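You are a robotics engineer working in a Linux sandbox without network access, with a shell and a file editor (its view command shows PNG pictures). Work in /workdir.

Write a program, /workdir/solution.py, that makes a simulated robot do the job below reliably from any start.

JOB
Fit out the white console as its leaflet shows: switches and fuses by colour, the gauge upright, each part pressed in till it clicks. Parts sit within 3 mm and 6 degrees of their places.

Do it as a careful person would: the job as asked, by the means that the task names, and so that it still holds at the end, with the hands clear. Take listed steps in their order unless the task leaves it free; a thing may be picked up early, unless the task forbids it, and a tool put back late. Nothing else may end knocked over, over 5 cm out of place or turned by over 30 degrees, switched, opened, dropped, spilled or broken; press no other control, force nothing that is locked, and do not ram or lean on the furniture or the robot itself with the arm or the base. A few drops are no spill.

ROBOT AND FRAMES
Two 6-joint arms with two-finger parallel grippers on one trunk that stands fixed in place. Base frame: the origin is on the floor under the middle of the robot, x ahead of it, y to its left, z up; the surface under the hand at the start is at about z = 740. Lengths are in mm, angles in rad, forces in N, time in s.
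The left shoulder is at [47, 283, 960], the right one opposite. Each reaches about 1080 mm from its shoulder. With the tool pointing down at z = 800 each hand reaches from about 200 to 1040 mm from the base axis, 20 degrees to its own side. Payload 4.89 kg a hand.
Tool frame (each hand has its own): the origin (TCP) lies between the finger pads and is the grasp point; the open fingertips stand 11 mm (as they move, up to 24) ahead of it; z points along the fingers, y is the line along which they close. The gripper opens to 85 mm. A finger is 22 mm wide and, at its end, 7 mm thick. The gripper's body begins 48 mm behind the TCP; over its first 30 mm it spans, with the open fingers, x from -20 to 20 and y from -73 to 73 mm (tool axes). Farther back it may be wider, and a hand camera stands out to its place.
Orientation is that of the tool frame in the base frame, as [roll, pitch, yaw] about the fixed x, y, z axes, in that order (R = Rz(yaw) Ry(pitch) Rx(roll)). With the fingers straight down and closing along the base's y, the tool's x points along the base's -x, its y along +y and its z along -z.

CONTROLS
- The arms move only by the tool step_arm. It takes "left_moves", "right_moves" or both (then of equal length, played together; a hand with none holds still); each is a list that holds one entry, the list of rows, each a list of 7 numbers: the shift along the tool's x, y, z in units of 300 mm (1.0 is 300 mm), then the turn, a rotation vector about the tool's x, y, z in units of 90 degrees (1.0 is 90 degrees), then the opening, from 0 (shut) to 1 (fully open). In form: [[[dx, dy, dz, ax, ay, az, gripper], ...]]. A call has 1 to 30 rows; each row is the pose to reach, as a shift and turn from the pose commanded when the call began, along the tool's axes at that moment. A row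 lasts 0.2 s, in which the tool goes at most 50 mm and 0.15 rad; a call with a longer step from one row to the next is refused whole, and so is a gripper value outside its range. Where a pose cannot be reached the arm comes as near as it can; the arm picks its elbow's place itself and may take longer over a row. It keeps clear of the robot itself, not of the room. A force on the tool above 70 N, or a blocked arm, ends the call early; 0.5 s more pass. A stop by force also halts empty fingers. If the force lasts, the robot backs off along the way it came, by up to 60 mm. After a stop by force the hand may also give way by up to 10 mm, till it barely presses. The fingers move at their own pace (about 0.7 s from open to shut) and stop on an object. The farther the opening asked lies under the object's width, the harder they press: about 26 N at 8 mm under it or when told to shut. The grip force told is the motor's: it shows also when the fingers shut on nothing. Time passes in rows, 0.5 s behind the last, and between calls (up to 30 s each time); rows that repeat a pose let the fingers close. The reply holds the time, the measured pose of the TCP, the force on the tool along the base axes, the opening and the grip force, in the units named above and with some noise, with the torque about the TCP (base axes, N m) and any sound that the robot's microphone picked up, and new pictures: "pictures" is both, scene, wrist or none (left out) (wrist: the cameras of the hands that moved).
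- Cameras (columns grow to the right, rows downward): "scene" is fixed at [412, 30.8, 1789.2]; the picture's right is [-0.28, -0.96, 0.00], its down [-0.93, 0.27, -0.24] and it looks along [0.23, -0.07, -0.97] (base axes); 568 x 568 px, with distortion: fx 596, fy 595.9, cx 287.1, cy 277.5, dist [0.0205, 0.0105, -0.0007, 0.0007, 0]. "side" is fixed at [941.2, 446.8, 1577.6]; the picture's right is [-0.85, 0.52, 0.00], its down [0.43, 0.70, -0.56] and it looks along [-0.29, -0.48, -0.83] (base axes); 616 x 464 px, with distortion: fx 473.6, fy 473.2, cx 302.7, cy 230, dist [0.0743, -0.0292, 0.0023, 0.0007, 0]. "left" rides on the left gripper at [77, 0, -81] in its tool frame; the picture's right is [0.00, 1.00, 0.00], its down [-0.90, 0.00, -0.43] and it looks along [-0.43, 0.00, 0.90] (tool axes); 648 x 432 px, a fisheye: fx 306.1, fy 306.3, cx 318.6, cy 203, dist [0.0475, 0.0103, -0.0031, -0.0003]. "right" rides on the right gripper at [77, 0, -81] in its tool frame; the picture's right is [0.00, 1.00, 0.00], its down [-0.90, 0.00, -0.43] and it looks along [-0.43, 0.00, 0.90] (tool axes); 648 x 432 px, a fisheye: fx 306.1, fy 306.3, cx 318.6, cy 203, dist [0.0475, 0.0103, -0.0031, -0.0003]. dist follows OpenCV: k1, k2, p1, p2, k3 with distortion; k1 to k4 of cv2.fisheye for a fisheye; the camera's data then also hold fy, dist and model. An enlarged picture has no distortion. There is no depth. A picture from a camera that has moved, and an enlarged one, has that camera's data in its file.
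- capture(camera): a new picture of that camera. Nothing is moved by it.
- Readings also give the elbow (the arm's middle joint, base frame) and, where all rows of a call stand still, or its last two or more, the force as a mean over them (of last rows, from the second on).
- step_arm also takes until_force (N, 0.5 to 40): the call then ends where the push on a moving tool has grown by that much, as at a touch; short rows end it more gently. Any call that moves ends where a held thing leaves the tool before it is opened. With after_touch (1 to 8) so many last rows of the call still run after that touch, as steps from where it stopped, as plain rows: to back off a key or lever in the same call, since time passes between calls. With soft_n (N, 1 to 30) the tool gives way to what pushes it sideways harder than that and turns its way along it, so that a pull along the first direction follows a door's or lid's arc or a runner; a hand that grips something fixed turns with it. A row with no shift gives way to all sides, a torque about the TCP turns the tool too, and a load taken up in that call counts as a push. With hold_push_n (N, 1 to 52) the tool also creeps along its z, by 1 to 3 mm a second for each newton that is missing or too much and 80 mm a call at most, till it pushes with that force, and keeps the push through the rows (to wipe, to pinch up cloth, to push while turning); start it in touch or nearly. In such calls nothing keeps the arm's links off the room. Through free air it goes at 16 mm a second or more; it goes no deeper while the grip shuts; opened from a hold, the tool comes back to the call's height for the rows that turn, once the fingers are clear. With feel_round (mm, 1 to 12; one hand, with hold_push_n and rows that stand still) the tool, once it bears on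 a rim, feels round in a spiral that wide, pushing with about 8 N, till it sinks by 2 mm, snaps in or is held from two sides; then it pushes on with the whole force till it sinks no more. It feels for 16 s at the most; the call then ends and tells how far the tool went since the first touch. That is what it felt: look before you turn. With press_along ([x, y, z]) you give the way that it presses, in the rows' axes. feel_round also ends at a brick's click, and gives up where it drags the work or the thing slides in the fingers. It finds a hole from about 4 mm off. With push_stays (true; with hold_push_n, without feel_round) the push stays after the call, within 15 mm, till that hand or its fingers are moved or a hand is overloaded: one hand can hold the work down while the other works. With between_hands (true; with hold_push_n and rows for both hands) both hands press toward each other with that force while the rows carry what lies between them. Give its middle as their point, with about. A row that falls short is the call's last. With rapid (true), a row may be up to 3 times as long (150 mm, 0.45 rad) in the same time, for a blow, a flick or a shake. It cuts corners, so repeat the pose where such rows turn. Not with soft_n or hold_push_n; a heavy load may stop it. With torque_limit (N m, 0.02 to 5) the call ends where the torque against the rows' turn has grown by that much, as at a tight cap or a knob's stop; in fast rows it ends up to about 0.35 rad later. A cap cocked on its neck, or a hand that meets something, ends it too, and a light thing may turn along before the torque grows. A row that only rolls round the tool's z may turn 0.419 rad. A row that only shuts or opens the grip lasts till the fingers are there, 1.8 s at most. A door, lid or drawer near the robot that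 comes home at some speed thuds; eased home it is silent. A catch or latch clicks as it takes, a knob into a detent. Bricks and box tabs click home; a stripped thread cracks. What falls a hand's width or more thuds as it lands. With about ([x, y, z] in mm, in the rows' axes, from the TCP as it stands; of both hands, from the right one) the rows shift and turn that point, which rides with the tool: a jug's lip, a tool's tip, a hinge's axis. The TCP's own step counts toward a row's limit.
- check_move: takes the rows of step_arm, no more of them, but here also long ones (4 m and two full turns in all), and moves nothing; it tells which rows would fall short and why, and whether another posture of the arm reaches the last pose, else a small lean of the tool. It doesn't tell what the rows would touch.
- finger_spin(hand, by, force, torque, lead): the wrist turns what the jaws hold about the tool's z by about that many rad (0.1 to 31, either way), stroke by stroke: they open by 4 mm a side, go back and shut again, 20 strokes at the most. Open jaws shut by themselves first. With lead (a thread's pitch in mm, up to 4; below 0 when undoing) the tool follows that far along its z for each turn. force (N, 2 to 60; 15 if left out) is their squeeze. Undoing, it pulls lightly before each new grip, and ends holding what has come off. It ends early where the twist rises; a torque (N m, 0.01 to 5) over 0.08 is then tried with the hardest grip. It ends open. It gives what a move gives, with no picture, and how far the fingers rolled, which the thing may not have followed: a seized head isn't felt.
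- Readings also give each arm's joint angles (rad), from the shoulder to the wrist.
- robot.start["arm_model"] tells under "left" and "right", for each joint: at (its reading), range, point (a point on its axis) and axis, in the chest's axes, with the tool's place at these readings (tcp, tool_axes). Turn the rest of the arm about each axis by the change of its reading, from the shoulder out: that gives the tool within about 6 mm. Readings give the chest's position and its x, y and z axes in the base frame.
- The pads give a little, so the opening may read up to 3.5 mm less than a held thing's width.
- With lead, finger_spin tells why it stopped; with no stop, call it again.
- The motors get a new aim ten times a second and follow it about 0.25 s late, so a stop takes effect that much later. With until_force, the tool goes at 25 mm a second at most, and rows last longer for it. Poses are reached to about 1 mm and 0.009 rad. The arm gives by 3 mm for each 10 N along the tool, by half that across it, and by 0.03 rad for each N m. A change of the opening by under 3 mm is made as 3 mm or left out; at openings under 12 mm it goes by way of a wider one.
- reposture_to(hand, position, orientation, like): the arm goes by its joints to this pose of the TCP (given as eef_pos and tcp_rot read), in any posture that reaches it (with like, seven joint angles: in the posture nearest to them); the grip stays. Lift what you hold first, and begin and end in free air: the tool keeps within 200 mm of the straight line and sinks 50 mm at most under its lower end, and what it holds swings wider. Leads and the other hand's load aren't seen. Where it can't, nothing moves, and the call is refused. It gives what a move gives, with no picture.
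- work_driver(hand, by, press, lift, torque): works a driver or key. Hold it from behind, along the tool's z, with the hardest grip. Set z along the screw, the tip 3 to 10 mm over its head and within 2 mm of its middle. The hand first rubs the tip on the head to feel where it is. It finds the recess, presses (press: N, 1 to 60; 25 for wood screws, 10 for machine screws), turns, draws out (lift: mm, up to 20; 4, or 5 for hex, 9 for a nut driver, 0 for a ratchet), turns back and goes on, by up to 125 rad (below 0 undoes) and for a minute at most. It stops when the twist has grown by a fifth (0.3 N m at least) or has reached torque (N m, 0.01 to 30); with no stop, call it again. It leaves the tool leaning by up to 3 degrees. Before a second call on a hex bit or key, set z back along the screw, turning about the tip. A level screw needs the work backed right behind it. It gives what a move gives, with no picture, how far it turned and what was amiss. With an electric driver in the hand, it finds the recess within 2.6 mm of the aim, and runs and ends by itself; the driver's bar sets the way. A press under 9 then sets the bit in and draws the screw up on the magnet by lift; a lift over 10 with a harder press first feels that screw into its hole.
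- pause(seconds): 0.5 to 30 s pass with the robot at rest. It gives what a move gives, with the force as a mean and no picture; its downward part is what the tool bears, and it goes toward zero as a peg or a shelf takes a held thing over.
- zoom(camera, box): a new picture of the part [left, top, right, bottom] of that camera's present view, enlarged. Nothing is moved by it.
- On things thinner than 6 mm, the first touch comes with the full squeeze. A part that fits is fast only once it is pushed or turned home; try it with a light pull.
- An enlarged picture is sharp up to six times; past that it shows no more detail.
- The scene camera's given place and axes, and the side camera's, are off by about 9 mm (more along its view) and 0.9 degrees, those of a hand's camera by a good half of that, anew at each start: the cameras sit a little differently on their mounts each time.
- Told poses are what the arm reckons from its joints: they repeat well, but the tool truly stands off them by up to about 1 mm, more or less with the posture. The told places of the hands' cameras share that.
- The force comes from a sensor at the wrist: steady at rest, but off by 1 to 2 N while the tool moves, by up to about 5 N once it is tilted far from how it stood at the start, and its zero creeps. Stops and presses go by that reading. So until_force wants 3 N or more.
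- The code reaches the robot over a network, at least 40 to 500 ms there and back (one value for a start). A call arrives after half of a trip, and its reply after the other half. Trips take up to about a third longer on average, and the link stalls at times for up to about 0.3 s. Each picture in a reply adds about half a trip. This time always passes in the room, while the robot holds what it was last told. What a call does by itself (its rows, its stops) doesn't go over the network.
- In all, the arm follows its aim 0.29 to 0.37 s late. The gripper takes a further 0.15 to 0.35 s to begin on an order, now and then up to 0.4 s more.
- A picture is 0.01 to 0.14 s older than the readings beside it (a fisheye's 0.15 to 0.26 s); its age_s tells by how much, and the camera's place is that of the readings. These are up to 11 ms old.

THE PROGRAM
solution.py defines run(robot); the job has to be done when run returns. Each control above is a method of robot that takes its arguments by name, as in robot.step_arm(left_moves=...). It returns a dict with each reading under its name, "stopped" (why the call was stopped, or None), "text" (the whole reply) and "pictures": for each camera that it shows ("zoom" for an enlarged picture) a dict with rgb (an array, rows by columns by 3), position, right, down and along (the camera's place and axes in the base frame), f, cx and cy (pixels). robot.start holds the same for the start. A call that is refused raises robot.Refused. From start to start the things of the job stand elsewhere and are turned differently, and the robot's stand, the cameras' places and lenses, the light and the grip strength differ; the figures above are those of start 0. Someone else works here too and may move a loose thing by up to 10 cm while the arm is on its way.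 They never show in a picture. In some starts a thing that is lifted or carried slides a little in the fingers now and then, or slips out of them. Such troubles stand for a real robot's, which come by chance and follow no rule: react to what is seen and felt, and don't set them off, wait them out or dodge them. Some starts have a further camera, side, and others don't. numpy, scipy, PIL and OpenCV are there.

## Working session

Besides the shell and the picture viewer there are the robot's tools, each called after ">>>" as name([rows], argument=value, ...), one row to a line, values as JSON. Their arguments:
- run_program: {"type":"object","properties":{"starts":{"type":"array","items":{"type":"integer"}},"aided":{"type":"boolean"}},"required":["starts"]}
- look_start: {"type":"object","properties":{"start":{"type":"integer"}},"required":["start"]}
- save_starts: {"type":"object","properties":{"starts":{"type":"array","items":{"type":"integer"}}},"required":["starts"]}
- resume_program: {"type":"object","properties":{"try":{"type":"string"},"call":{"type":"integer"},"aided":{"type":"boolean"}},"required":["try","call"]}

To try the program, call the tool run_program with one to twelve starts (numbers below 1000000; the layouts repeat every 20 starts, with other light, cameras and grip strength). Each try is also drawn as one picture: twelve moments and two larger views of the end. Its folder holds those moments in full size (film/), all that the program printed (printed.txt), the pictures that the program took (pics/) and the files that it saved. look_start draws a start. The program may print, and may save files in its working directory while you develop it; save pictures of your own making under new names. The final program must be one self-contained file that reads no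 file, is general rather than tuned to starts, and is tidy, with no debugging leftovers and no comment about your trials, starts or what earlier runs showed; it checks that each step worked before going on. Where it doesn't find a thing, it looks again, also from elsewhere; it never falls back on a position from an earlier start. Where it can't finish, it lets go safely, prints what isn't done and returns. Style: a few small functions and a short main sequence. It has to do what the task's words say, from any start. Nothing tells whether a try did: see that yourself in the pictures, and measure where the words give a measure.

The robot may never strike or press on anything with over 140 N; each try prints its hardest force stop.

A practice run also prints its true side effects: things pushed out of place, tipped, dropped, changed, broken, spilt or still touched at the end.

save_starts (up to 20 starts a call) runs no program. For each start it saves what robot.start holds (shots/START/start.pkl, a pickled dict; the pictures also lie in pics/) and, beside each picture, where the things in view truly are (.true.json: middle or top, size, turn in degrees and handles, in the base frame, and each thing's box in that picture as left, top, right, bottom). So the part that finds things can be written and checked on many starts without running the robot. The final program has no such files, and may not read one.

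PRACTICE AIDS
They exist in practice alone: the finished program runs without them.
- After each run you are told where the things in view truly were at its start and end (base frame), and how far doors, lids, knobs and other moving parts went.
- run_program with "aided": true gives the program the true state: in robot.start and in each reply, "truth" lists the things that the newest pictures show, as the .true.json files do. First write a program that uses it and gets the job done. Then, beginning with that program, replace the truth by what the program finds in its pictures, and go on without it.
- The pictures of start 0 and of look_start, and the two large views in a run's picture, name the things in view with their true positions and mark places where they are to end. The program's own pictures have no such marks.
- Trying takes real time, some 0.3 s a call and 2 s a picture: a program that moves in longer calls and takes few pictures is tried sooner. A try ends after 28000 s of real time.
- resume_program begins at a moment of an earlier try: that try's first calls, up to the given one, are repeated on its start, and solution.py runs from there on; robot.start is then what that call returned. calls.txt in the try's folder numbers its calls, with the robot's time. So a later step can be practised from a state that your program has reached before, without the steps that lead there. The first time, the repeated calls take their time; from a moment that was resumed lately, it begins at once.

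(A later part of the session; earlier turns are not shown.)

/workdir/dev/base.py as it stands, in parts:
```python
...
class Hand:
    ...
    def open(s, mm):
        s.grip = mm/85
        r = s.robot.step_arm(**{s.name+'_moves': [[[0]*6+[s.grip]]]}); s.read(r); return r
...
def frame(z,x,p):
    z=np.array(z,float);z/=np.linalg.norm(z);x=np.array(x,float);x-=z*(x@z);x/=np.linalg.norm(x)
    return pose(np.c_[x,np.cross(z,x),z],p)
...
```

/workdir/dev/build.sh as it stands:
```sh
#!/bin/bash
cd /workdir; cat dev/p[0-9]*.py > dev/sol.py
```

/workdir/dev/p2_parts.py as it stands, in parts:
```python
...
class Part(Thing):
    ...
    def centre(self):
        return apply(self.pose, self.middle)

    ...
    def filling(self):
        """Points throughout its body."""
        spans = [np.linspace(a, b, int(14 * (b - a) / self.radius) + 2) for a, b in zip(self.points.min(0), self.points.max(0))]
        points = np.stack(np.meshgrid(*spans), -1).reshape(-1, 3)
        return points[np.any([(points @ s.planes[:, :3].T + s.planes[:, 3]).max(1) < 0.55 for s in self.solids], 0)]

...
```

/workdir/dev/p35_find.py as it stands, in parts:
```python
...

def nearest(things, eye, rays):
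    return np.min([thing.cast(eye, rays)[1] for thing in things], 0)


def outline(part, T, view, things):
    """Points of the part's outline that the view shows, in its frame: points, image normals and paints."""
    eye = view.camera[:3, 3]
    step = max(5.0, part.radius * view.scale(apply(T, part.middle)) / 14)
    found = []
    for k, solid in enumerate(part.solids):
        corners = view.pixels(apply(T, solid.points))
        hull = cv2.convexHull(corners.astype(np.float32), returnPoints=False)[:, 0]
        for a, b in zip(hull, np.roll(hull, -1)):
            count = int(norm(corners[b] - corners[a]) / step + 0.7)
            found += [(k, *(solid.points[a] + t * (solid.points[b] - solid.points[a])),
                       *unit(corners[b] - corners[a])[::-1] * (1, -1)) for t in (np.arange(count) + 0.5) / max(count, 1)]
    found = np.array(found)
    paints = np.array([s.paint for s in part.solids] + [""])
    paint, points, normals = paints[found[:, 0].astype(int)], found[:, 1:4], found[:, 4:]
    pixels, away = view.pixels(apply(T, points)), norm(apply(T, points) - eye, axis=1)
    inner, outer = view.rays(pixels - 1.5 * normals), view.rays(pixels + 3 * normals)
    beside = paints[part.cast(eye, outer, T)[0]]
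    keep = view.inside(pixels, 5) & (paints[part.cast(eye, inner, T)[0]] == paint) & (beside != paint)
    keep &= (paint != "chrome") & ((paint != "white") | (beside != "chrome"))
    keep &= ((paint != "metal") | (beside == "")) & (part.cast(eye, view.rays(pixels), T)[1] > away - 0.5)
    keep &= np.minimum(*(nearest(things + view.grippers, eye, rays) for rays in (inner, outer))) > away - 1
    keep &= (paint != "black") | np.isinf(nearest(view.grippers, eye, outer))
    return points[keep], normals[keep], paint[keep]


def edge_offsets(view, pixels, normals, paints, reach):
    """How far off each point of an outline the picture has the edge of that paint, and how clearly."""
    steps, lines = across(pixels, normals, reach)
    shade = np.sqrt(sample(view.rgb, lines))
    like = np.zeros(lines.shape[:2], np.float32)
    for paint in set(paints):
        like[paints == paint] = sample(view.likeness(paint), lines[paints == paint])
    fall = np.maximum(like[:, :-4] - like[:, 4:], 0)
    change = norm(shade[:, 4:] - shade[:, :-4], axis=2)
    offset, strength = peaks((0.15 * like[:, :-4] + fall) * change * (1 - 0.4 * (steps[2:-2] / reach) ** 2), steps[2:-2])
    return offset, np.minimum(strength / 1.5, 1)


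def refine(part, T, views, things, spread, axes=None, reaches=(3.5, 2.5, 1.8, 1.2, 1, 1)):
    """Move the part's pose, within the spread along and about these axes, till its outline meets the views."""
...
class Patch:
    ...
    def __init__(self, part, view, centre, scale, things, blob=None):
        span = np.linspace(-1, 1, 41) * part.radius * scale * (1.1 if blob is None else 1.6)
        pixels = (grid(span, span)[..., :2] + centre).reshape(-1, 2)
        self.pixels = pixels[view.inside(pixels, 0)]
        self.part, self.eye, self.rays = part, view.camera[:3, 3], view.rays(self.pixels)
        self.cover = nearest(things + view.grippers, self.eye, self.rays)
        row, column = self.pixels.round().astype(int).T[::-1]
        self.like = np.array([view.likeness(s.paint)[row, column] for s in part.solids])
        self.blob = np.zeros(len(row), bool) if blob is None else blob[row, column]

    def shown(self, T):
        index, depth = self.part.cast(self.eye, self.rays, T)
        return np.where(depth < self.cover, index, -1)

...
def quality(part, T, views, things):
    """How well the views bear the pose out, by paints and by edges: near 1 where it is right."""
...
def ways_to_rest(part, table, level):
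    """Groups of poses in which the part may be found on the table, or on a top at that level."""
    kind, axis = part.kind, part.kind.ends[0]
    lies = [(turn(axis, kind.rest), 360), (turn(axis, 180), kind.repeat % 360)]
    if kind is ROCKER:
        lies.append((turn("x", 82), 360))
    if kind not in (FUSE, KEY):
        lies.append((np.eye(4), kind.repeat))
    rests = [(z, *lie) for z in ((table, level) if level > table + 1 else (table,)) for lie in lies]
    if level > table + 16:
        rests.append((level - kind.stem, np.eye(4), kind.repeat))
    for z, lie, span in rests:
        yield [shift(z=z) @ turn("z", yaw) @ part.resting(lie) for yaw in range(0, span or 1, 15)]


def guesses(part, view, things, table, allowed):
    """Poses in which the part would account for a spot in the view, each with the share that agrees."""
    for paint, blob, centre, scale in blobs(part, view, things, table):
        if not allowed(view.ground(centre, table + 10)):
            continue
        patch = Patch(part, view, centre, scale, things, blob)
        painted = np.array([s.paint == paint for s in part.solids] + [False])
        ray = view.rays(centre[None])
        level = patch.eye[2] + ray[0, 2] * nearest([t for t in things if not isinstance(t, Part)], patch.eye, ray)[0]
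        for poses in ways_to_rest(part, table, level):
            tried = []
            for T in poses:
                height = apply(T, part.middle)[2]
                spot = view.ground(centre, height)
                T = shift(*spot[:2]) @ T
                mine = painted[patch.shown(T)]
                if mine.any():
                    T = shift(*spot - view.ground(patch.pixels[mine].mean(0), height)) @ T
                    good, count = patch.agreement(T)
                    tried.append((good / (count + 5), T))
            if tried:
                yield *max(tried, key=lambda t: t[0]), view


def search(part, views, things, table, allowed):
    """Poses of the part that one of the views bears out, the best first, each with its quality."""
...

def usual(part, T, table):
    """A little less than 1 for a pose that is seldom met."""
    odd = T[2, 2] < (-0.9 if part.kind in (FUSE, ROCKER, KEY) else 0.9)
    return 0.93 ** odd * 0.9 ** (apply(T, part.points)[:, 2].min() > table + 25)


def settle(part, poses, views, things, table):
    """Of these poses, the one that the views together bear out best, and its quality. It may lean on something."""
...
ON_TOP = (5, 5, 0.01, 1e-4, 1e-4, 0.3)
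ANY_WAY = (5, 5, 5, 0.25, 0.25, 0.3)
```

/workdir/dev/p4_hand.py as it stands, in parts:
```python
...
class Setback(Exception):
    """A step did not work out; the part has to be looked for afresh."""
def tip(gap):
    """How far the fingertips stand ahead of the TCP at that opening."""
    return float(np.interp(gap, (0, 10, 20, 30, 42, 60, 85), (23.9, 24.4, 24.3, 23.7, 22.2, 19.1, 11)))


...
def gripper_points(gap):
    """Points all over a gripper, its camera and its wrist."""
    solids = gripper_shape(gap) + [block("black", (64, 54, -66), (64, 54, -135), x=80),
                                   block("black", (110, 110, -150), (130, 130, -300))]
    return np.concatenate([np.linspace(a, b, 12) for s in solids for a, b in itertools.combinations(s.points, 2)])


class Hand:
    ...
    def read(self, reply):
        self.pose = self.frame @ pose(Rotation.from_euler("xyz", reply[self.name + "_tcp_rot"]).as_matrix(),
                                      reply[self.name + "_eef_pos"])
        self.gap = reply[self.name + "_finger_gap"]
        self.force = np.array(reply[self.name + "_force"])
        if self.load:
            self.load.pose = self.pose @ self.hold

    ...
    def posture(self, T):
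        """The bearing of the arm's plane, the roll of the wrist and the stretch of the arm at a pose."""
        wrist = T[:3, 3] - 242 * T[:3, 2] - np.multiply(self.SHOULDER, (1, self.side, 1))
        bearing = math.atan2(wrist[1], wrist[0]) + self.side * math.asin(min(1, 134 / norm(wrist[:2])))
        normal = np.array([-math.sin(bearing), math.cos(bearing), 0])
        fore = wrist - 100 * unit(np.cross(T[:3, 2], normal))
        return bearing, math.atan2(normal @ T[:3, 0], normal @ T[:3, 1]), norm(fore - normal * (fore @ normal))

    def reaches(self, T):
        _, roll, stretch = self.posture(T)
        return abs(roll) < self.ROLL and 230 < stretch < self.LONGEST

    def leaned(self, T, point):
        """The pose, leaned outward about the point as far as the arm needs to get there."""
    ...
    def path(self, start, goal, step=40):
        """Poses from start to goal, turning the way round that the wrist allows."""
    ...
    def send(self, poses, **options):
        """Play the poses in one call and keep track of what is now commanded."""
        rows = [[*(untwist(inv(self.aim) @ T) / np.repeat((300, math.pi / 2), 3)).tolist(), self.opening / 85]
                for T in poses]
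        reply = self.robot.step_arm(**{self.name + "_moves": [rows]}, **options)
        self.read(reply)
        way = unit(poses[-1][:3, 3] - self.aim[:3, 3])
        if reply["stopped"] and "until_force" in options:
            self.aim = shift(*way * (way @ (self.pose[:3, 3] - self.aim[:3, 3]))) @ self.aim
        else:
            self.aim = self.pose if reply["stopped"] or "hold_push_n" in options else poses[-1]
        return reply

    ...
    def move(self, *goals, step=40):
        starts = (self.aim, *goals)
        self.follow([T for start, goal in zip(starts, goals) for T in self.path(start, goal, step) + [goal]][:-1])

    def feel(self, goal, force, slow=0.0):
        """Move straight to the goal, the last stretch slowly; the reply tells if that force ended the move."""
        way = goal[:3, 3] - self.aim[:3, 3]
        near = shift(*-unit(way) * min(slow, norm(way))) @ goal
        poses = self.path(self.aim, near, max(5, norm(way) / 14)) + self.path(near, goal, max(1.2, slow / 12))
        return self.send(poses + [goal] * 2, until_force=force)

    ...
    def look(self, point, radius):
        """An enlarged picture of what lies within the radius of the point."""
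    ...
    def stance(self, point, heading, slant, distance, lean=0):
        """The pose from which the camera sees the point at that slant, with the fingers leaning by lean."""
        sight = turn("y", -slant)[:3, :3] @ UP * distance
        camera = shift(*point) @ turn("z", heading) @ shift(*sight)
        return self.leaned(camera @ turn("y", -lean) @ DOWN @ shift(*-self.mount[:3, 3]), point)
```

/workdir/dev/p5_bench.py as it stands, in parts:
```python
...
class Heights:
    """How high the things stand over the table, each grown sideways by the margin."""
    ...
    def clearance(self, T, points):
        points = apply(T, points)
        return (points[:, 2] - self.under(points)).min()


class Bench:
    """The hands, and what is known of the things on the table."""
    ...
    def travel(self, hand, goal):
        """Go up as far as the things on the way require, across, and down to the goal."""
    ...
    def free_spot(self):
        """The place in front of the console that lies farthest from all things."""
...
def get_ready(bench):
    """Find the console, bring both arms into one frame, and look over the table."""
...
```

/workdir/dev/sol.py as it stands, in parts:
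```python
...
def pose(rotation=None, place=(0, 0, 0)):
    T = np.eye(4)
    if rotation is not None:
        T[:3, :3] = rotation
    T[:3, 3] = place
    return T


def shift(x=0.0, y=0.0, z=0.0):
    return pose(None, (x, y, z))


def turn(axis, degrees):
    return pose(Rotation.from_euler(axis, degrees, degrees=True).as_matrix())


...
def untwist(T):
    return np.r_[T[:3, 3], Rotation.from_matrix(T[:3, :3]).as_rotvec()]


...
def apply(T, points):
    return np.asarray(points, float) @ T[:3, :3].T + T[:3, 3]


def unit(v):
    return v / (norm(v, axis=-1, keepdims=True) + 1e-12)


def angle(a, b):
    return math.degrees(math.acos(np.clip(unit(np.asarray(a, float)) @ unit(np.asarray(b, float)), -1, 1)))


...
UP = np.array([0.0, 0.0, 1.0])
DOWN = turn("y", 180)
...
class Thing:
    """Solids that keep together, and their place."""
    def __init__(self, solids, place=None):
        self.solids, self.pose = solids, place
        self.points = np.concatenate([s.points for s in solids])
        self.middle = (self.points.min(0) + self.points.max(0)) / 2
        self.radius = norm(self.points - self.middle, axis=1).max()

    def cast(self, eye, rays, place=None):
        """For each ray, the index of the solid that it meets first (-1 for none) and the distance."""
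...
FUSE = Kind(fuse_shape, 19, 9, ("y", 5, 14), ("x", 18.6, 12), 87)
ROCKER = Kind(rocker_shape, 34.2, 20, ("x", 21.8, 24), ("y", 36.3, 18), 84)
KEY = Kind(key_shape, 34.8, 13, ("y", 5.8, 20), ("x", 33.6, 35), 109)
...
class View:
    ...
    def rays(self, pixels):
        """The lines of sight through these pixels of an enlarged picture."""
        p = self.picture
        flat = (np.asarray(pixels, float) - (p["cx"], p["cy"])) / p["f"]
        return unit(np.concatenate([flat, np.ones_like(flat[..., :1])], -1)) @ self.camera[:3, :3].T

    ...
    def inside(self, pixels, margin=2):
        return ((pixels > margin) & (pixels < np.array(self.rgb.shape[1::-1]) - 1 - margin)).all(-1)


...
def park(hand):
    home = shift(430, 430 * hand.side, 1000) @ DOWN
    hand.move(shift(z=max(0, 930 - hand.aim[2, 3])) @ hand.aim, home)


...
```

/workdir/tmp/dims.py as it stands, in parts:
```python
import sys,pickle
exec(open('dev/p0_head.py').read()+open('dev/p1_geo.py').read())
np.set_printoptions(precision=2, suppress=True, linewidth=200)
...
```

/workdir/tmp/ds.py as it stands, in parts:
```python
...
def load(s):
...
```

```bash
cd /workdir; python - <<'E'
s=open('dev/p35_find.py').read()
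i=s.index('def nearest');j=s.index('def outline')
s=s[:i]+'''def first_met(things, eye, rays):
    """For each ray, the paint of the first thing that it meets, and the distance."""
    paint, depth = np.full(len(rays), "", object), np.full(len(rays), np.inf)
    for thing in things:
        index, away = thing.cast(eye, rays)
        paint, depth = np.where(away < depth, thing.paints[index], paint), np.minimum(away, depth)
    return paint, depth


'''+s[j:]
i=s.index('    found = np.array(found)');j=s.index('def edge_offsets')
s=s[:i]+'''    found = np.array(found)
    paint, points, normals = part.paints[found[:, 0].astype(int)], found[:, 1:4], found[:, 4:]
    pixels, away = view.pixels(apply(T, points)), norm(apply(T, points) - eye, axis=1)
    inner, outer = view.rays(pixels - 1.5 * normals), view.rays(pixels + 3 * normals)
    beside, things = part.paints[part.cast(eye, outer, T)[0]], things + view.grippers
    behind, depth = first_met(things, eye, outer)
    keep = view.inside(pixels, 5) & (part.paints[part.cast(eye, inner, T)[0]] == paint)
    keep &= (part.cast(eye, view.rays(pixels), T)[1] > away - 0.5) & (first_met(things, eye, inner)[1] > away - 1)
    keep &= (depth > away - 1) & (np.where(beside == "", behind, beside) != paint)
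    keep &= (paint != "chrome") & ((paint != "white") | (beside != "chrome"))
    keep &= (paint != "metal") | ((beside == "") & (behind != "black"))
    return points[keep], normals[keep], paint[keep]


'''+s[j:]
s=s.replace("self.cover = nearest(things + view.grippers, self.eye, self.rays)","self.cover = first_met(things + view.grippers, self.eye, self.rays)[1]")
s=s.replace('''        level = patch.eye[2] + ray[0, 2] * nearest([t for t in things if not isinstance(t, Part)], patch.eye, ray)[0]
''','''        level = patch.eye[2] + ray[0, 2] * first_met([t for t in things if not isinstance(t, Part)], patch.eye, ray)[1][0]
''')
s=s.replace('''        painted = np.array([s.paint == paint for s in part.solids] + [False])
''','').replace("mine = painted[patch.shown(T)]","mine = part.paints[patch.shown(T)] == paint")
s=s.replace('''    if kind is ROCKER:
        lies.append((turn("x", 82), 360))
    if kind not in (FUSE, KEY):
''','''    if kind in (FUSE, ROCKER):
        lies.append((turn("y", 90) if kind is FUSE else turn("x", 82), 360))
    if kind is not FUSE:
''')
s=s.replace('''    odd = T[2, 2] < (-0.9 if part.kind in (FUSE, ROCKER, KEY) else 0.9)
''','''    odd = lie(part, T) not in (("upright", "lying") if part.kind in (FUSE, ROCKER, KEY) else ("upright",))
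''').replace('''def usual(''','''def lie(part, T):
    if T[2, 2] > 0.97:
        return "upright"
    if abs(T[2, 2]) < 0.7 and (part.kind.repeat != 180 or abs(T[2, "xy".index(part.kind.ends[0])]) < 0.7):
        return "lying"
    return "upset"


def usual(''')
s=s.replace("ANY_WAY = (5, 5, 5, 0.25, 0.25, 0.3)\n","ANY_WAY = (5, 5, 5, 0.25, 0.25, 0.3)\nIN_HAND = (1, 0.1, 0.5, 0.003, 0.03, 0.01)\n")
open('dev/p35_find.py','w').write(s)
s=open('dev/p1_geo.py').read()
s=s.replace('''        self.middle =''','''        self.paints = np.array([s.paint for s in solids] + [""], object)
        self.middle =''')
open('dev/p1_geo.py','w').write(s)
s=open('dev/p4_hand.py').read()
s=s.replace('''            self.aim = shift(*way * (way @ (self.pose[:3, 3] - self.aim[:3, 3]))) @ self.aim
''','''            last = min(poses, key=lambda T: norm((T - self.pose)[:3, 3]))
            self.aim = shift(*way * (way @ (self.pose - last)[:3, 3])) @ last
''')
open('dev/p4_hand.py','w').write(s)
E
cat > dev/p6_plan.py <<'E'


# ---------------------------------------------------------------- planning grips

@dataclass
class Grip:
    hand: Hand
    pose: np.ndarray
    width: float
    opening: float
    worth: float = 0


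def head_holds(part):
    """The poses of the tool, in the part's frame, that hold it by its head."""
    width, z = part.kind.head
    return [turn("z", a) @ shift(z=z + tip(width)) @ DOWN for a in range(0, 360, 180 if part.kind.repeat == 180 else 15)]


def seat_goal(bench, hand, part, hold):
    """The easiest pose of the tool that puts a part held so in its seat; None if none is in reach."""
    goals = [bench.console.pose @ part.seat @ turn("z", a) @ inv(hold) for a in range(0, 360, part.kind.repeat or 15)]
    goals = [T for T in goals if hand.reaches(T) and hand.reaches(shift(z=35) @ T)]
    return min(goals, key=lambda T: abs(hand.posture(T)[1]), default=None)


def with_room(hand, T, width, heights):
    """The grip with the widest opening for which the fingers have room there, or None."""
    for margin in (5, 3.5, 2.5):
        opening = max(width + 2 * margin, 12)
        if hand.reaches(T) and heights.clearance(T, gripper_points(round(opening))) > -0.6:
            _, roll, stretch = hand.posture(T)
            return Grip(hand, T, width, opening, margin - abs(roll) - stretch / 100)


def fitting_grips(bench, part):
    """Grips from which the part gets into its seat: by its head, or across it and then from hand to hand."""
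    heights, kind, grips = Heights(bench.things(part), bench.table, 1), part.kind, []
    for hand in bench.hands:
        if lie(part, part.pose) == "upright":
            grips += [with_room(hand, part.pose @ T, kind.head[0], heights) for T in head_holds(part)
                      if seat_goal(bench, hand, part, inv(T)) is not None]
        elif lies_flat(bench, part) and seat_goal(bench, hand.other, part, inv(head_holds(part)[0])) is not None:
            _, width, edge = kind.ends
            x, y, _ = apply(part.pose, (0, 0, edge))
            z = apply(part.pose, part.points)[:, 2].min() + (0 if kind is FUSE else 2) + tip(width)
            heading = math.degrees(math.atan2(part.pose[1, 2], part.pose[0, 2]))
            grips.append(with_room(hand, shift(x, y, z) @ turn("z", heading) @ DOWN @ shift(11), width, heights))
    return [grip for grip in grips if grip]


def lies_flat(bench, part):
    level = part.kind.repeat != 180 or abs(part.pose[2, "xy".index(part.kind.ends[0])]) < 0.08
    return lie(part, part.pose) == "lying" and level and abs(angle(part.pose[:3, 2], UP) - part.kind.rest) < 15


def bite(part, T, opening):
    """How well pads at that pose hold the part (1 is well), and its width and middle between them."""
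    x, y, z = apply(inv(T) @ part.pose, part.filling).T
    between = (abs(x) < 11) & (z < tip(opening))
    if not between.any():
        return 0, 0, 0
    low, high = y[between].min(), y[between].max()
    sides = [between & (abs(y - end) < 1.3) for end in (low, high)]
    facing = min(x[s].max() for s in sides) - max(x[s].min() for s in sides)
    depth = min(tip(opening) - z[s].min() for s in sides)
    return min(facing / 9, depth / 4, 1), high - low, (low + high) / 2


def lifting_grips(bench, part):
    """Any grips that lift the part."""
    heights, grips = Heights(bench.things(part), bench.table, 1), []
    top = apply(part.pose, part.points)[:, 2].max()
    axes = [(a, name) for a, name in zip(part.pose[:3, :3].T, "xyz") if abs(a[2]) < 0.6]
    ways = [(math.degrees(math.atan2(a[1], a[0])) + t, name) for a, name in axes for t in (90, -90)]
    if part.kind.repeat != 180 and abs(part.pose[2, 2]) > 0.9:
        ways = [(a, "x") for a in range(0, 360, 30)]
    for hand, (heading, name), offset in itertools.product(bench.hands, ways, (0, 4, -4, 7, -7, 10, -10, 13, -13)):
        T = shift(*part.centre[:2], max(top - 25, bench.table) + 24) @ turn("z", heading) @ DOWN @ shift(offset)
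        T = T if hand.reaches(T) else hand.leaned(T, part.centre)
        _, width, middle = bite(part, T, 20)
        for margin in (4, 2) if hand.reaches(T) and angle(T[:3, 2], -UP) < 17 else ():
            opening, at = max(width + 2 * margin, 12), T @ shift(y=middle)
            at = shift(z=max(0, (0 if part.kind is FUSE else 2) - heights.clearance(at, gripper_points(round(opening))))) @ at
            hold, held, _ = bite(part, at, opening)
            if hold > 0.3:
                worth = 10 * hold + 3 * (name == part.kind.ends[0]) - 3 * (name == "z") + margin / 2 - abs(offset) / 8
                grips.append(Grip(hand, at, held, opening, worth - hand.posture(at)[2] / 200 - abs(hand.posture(at)[1]) / 3))
    return grips


def best(grips):
    return max(grips, key=lambda grip: grip.worth, default=None)
E
cat > dev/p7_handle.py <<'E'


# ---------------------------------------------------------------- handling the parts

def inspect(bench, hand, part):
    """Look at a loose part closely from two sides, and settle its pose."""
    things, point = bench.things(part), part.centre
    heights, corners, views = Heights(bench.things(), bench.table, 8), apply(part.pose, part.filling[::7]), []
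    bearing = math.degrees(hand.posture(shift(*point) @ DOWN)[0])

    def worth(T):
        eye = (T @ hand.mount)[:3, 3]
        seen = np.mean(first_met(things, eye, unit(corners - eye))[1] > norm(corners - eye, axis=1) - 1)
        return seen - abs(hand.posture(T)[1] - hand.posture(hand.aim)[1]) / 12 - angle(T[:3, 2], -UP) / 100

    bench.park(hand.other)
    hand.opening = 60
    for slant in (2, 30):
        stances = [hand.stance(point, bearing + a, slant, d) for a in range(-135, 136, 45) for d in (195, 240)]
        stances = [T for T in stances if hand.reaches(T) and heights.clearance(T, gripper_points(60)) > 12]
        if stances:
            bench.travel(hand, max(stances, key=worth))
            views.append(hand.look(point, 65))
    found = search(part, views, things, bench.table, bench.within)
    fit, part.pose = settle(part, [part.pose] + [T for _, T in found[:4]], views, things, bench.table)
    if fit < 0.55:
        part.pose = None
        raise Setback("it is not where it was seen")


def close_on(hand, part, grip):
    hand.grip(0)
    if not max(grip.width - 5, 0.7) < hand.gap < grip.width + 3:
        raise Setback(f"the fingers stopped at {hand.gap:.1f} mm instead of {grip.width:.1f} mm")
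    x, _, z = (inv(hand.pose) @ grip.pose)[:3, 3]
    hand.load, hand.hold, hand.width = part, shift(x, 0, z) @ inv(grip.pose) @ part.pose, hand.gap


def take(bench, part, grip):
    """Pick the part up from where it rests, after a last look from right above it."""
    hand, things = grip.hand, bench.things(part)
    bench.park(hand.other)
    hand.opening = grip.opening
    bench.travel(hand, shift(z=55) @ grip.pose)
    view = hand.look(part.centre, 45)
    seen = refine(part, part.pose, [view], things, ON_TOP)
    if quality(part, seen, [view], things) < 0.5:
        raise Setback("it is no longer where it was")
    grip.pose, part.pose = seen @ inv(part.pose) @ grip.pose, seen
    if norm((grip.pose - hand.aim)[:2, 3]) > 1.5:
        hand.move(shift(z=40) @ grip.pose)
    lands = part.kind is FUSE and lie(part, part.pose) != "upright"
    hand.feel(shift(z=-2 * lands) @ grip.pose, 4, 7)
    if hand.pose[2, 3] > grip.pose[2, 3] + (1.8 if lands else 3):
        raise Setback("the fingers met something on the way down")
    close_on(hand, part, grip)


def check_hold(bench, hand, radius=45):
    """See how the part sits in the fingers; gives the view."""
    part, things = hand.load, bench.things(hand.load)
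    if abs(hand.gap - hand.width) > max(1.5, hand.width / 10):
        raise Setback("it slipped from the fingers")
    view = hand.look(part.centre, radius)
    seen = refine(part, part.pose, [view], things, IN_HAND, hand.pose[:3, :3])
    if quality(part, seen, [view], things) < 0.5:
        raise Setback("it has shifted in the fingers")
    part.pose, hand.hold = seen, inv(hand.pose) @ seen
    return view


def over_spot(hand, spot, heading, lean):
    """The pose with the held part's middle on the spot, and the fingers leaning toward the other arm."""
    T = turn("x", -hand.side * lean) @ turn("z", heading) @ DOWN
    return shift(*spot - apply(T @ hand.hold, hand.load.middle)) @ T


def hand_over(bench, giver):
    """Offer the part's head to the other hand, and let that take it."""
    taker, part = giver.other, giver.load
    width, heights = part.kind.head[0], Heights(bench.things(part), bench.table + 25, 8)
    offer = over_spot(giver, bench.free_spot() + 60 * UP, -90 * giver.side, angle(giver.hold[:3, 2], -UP) / 2)
    holds = [T for T in head_holds(part) if seat_goal(bench, taker, part, inv(T)) is not None]
    if part.kind.repeat != 180:
        holds = [T for T in holds if abs((giver.hold @ T)[1, 1]) < 0.15]
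    holds = [T for T in holds if taker.reaches(offer @ giver.hold @ T)]
    if not holds:
        raise Setback("the other hand cannot take it")
    hold = max(holds, key=lambda T: (offer @ giver.hold @ T)[:3, 0] @ (-0.5, 0, 1))
    room = min(heights.clearance(offer, gripper_points(40)), heights.clearance(offer @ giver.hold @ hold, gripper_points(50)))
    bench.travel(giver, shift(z=max(0, 12 - room)) @ offer)
    check_hold(bench, giver)
    taker.opening, views = width + 10, []
    bench.travel(taker, part.pose @ hold @ shift(-60, 0, -110))
    for back in (shift(-60, 0, -50), shift(0, 0, -35)):
        taker.move(part.pose @ hold @ back)
        views.append(taker.look(part.centre, 40))
    seen = refine(part, part.pose, views, bench.things(part), (2, 2, 2, 0.02, 0.02, 0.02))
    if quality(part, seen, views, bench.things(part)) < 0.5:
        raise Setback("the other hand does not see it where it should be")
    grip = Grip(taker, seen @ hold, width, taker.opening)
    if taker.feel(grip.pose, 4, 5)["stopped"]:
        raise Setback("the other hand met something on its way to it")
    part.pose = seen
    close_on(taker, part, grip)
    giver.load = None
    giver.grip(giver.gap + 12)
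    giver.move(giver.aim @ shift(z=-60))
    bench.park(giver)
    return taker


def seat_shift(bench, part, view):
    """How far the part's seat is seen to be off the place where it was reckoned."""
    holes = [s for s in bench.console.solids if s.paint == "black" and norm(s.points.mean(0)[:2] - part.seat[:2, 3]) < 70]
    mark = part.host or Thing(holes, bench.console.pose)
    seen = refine(mark, mark.pose, [view], bench.things(mark), (1, 1, 0.01, 1e-4, 1e-4, 0.002), reaches=(2.5, 1.5, 1))
    return seen @ inv(mark.pose)


def insert(bench, hand):
    """Set the held part in its seat and press it in; tells whether it clicked."""
    part, stem = hand.load, hand.load.kind.stem
    bench.travel(hand, shift(z=stem + 14) @ seat_goal(bench, hand, part, hand.hold))
    view = check_hold(bench, hand, 70)
    goal = seat_goal(bench, hand, part, hand.hold)
    if goal is None:
        raise Setback("it has turned in the fingers")
    goal = seat_shift(bench, part, view) @ goal
    hand.move(shift(z=stem + 4) @ goal)
    texts = [hand.feel(shift(z=-3) @ goal, 5, 30)["text"]]
    print("   first stop", (hand.pose - goal)[:3, 3], hand.force, "click" in texts[-1])
    if hand.pose[2, 3] > goal[2, 3] + stem - 3:
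        reply = hand.send([hand.aim] * 3, hold_push_n=12, feel_round=4)
        print("   round", reply["text"][-300:])
    for force in (15, 30):
        reply = hand.feel(shift(z=-16) @ hand.aim, force, 16)
        texts.append(reply["text"])
        print("   press", force, (hand.pose - goal)[:3, 3], hand.force, "click" in texts[-1], reply["stopped"])
    hand.load = None
    hand.grip(max(hand.gap + 9, 13))
    hand.move(shift(z=45) @ hand.aim)
    part.pose = bench.console.pose @ part.seat if part.kind.repeat == 0 else goal @ hand.hold
    return any("click" in text for text in texts)
E
cat > dev/t1.py <<'E'
import sys,pickle,time,traceback; sys.path.insert(0,'/workdir/dev')
import sol
from sol import *
np.set_printoptions(precision=2, suppress=True, linewidth=200)
def tname(p):
    n=p.name
    return {'white gauge':'volt gauge','black outlet':'black power outlet','red key':'red battery key','blue cap':'blue dust cap'}.get(n,n+' switch' if 'rocker' in n else n)
q0=sol.quality
def run(robot):
    bench=Bench(robot); t0=time.time(); get_ready(bench); print('ready',time.time()-t0,bench.console.pose[:3,3],bench.hands[1].frame[:3,3])
    P={p.name:p for p in bench.parts}
    def qq(*a):
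        q=q0(*a); fr=sys._getframe(1).f_code.co_name
        if fr in('take','check_hold','hand_over'): print('   q',fr,round(q,2),untwist(inv(a[0].pose@shift(*a[0].middle))@a[1]@shift(*a[0].middle)))
        return q
    sol.quality=qq
    for n in ['yellow fuse','blue rocker','white rocker','white gauge','black outlet','orange horn button','grey battery switch','red key','blue cap']:
        p=P[n]; print(n,lie(p,p.pose))
        try:
            inspect(bench,best(fitting_grips(bench,p)).hand,p)
            g=best(fitting_grips(bench,p)); up=lie(p,p.pose)=='upright'
            take(bench,p,g); h=g.hand; print('   gap',h.gap,g.width,(h.pose-g.pose)[:3,3])
            if not up: h=hand_over(bench,h); print('   gap',h.gap)
            insert(bench,h); p.fitted=True
            t=[t for t in robot.capture(camera=h.name)['truth'] if t['name']==tname(p)]
            print('   truth',t and t[0],'seat',p.centre)
        except Exception: traceback.print_exc(file=sys.stdout); break
    print(time.time()-t0)
E
dev/build.sh; ls dev/p[0-9]*; cp dev/t1.py solution.py; python -c "import sys;sys.path.insert(0,'dev');import t1"
```

```text
dev/p0_head.py
dev/p1_geo.py
dev/p2_parts.py
dev/p35_find.py
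dev/p3_view.py
dev/p4_hand.py
dev/p5_bench.py
dev/p6_plan.py
dev/p7_handle.py
```

>>> run_program(starts=[20], aided=true)

```text
start 20: the program ran to its end; ended at 99 s after 46 calls; force stops 0; side effects: none; picture: runs/008_start20/film.png
truly, at the start (base frame, mm): green rocker switch middle [745.0, 123.0, 757.0], turned -64.0 degrees; white rocker switch middle [553.0, 119.0, 752.0], turned -56.0 degrees; red rocker switch middle [704.0, 188.0, 757.0], turned -77.0 degrees; blue rocker switch middle [630.0, 218.0, 757.0], turned -99.0 degrees; yellow rocker switch middle [700.0, 278.0, 752.0], turned 160.0 degrees; red fuse middle [900.0, 235.0, 742.0], turned 70.0 degrees; purple fuse middle [887.0, 88.0, 742.0], turned 180.0 degrees; blue fuse middle [789.0, 216.0, 748.0], turned 76.0 degrees; yellow fuse middle [761.0, 292.0, 742.0], turned -159.0 degrees; green fuse middle [854.0, 198.0, 742.0], turned -97.0 degrees; volt gauge middle [870.0, -290.0, 755.0], turned 113.0 degrees; black power outlet middle [575.0, -270.0, 756.0], turned 51.0 degrees; blue dust cap middle [588.0, -170.0, 750.0], turned -175.0 degrees; orange horn button middle [558.0, -19.0, 757.0], turned 128.0 degrees; grey battery switch middle [794.0, -454.0, 763.0], turned 57.0 degrees; red battery key middle [594.0, -433.0, 748.0], turned -50.0 degrees
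truly, at the end (base frame, mm): green rocker switch middle [745.0, 123.0, 757.0], turned -64.0 degrees; white rocker switch middle [553.0, 119.0, 752.0], turned -56.0 degrees; red rocker switch middle [704.0, 188.0, 757.0], turned -77.0 degrees; blue rocker switch middle [630.0, 218.0, 757.0], turned -99.0 degrees; yellow rocker switch middle [700.0, 278.0, 752.0], turned 160.0 degrees; red fuse middle [900.0, 235.0, 742.0], turned 70.0 degrees; purple fuse middle [887.0, 88.0, 742.0], turned 180.0 degrees; blue fuse middle [789.0, 216.0, 748.0], turned 76.0 degrees; yellow fuse middle [761.0, 292.0, 742.0], turned -159.0 degrees; green fuse middle [854.0, 198.0, 742.0], turned -97.0 degrees; volt gauge middle [870.0, -290.0, 755.0], turned 113.0 degrees; black power outlet middle [575.0, -270.0, 756.0], turned 51.0 degrees; blue dust cap middle [588.0, -170.0, 750.0], turned -175.0 degrees; orange horn button middle [558.0, -19.0, 757.0], turned 128.0 degrees; grey battery switch middle [794.0, -454.0, 763.0], turned 57.0 degrees; red battery key middle [594.0, -433.0, 748.0], turned -50.0 degrees
ready 54.226337909698486 [729.75 -66.01 780.3 ] [ 0.89  2.73 -0.06]
yellow fuse lying
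Traceback (most recent call last):
  File "solution.py", line 20, in run
    inspect(bench,best(fitting_grips(bench,p)).hand,p)
                  ^^^^^^^^^^^^^^^^^^^^^^^^^^^^^^^^^
AttributeError: 'NoneType' object has no attribute 'hand'
54.25038552284241
```

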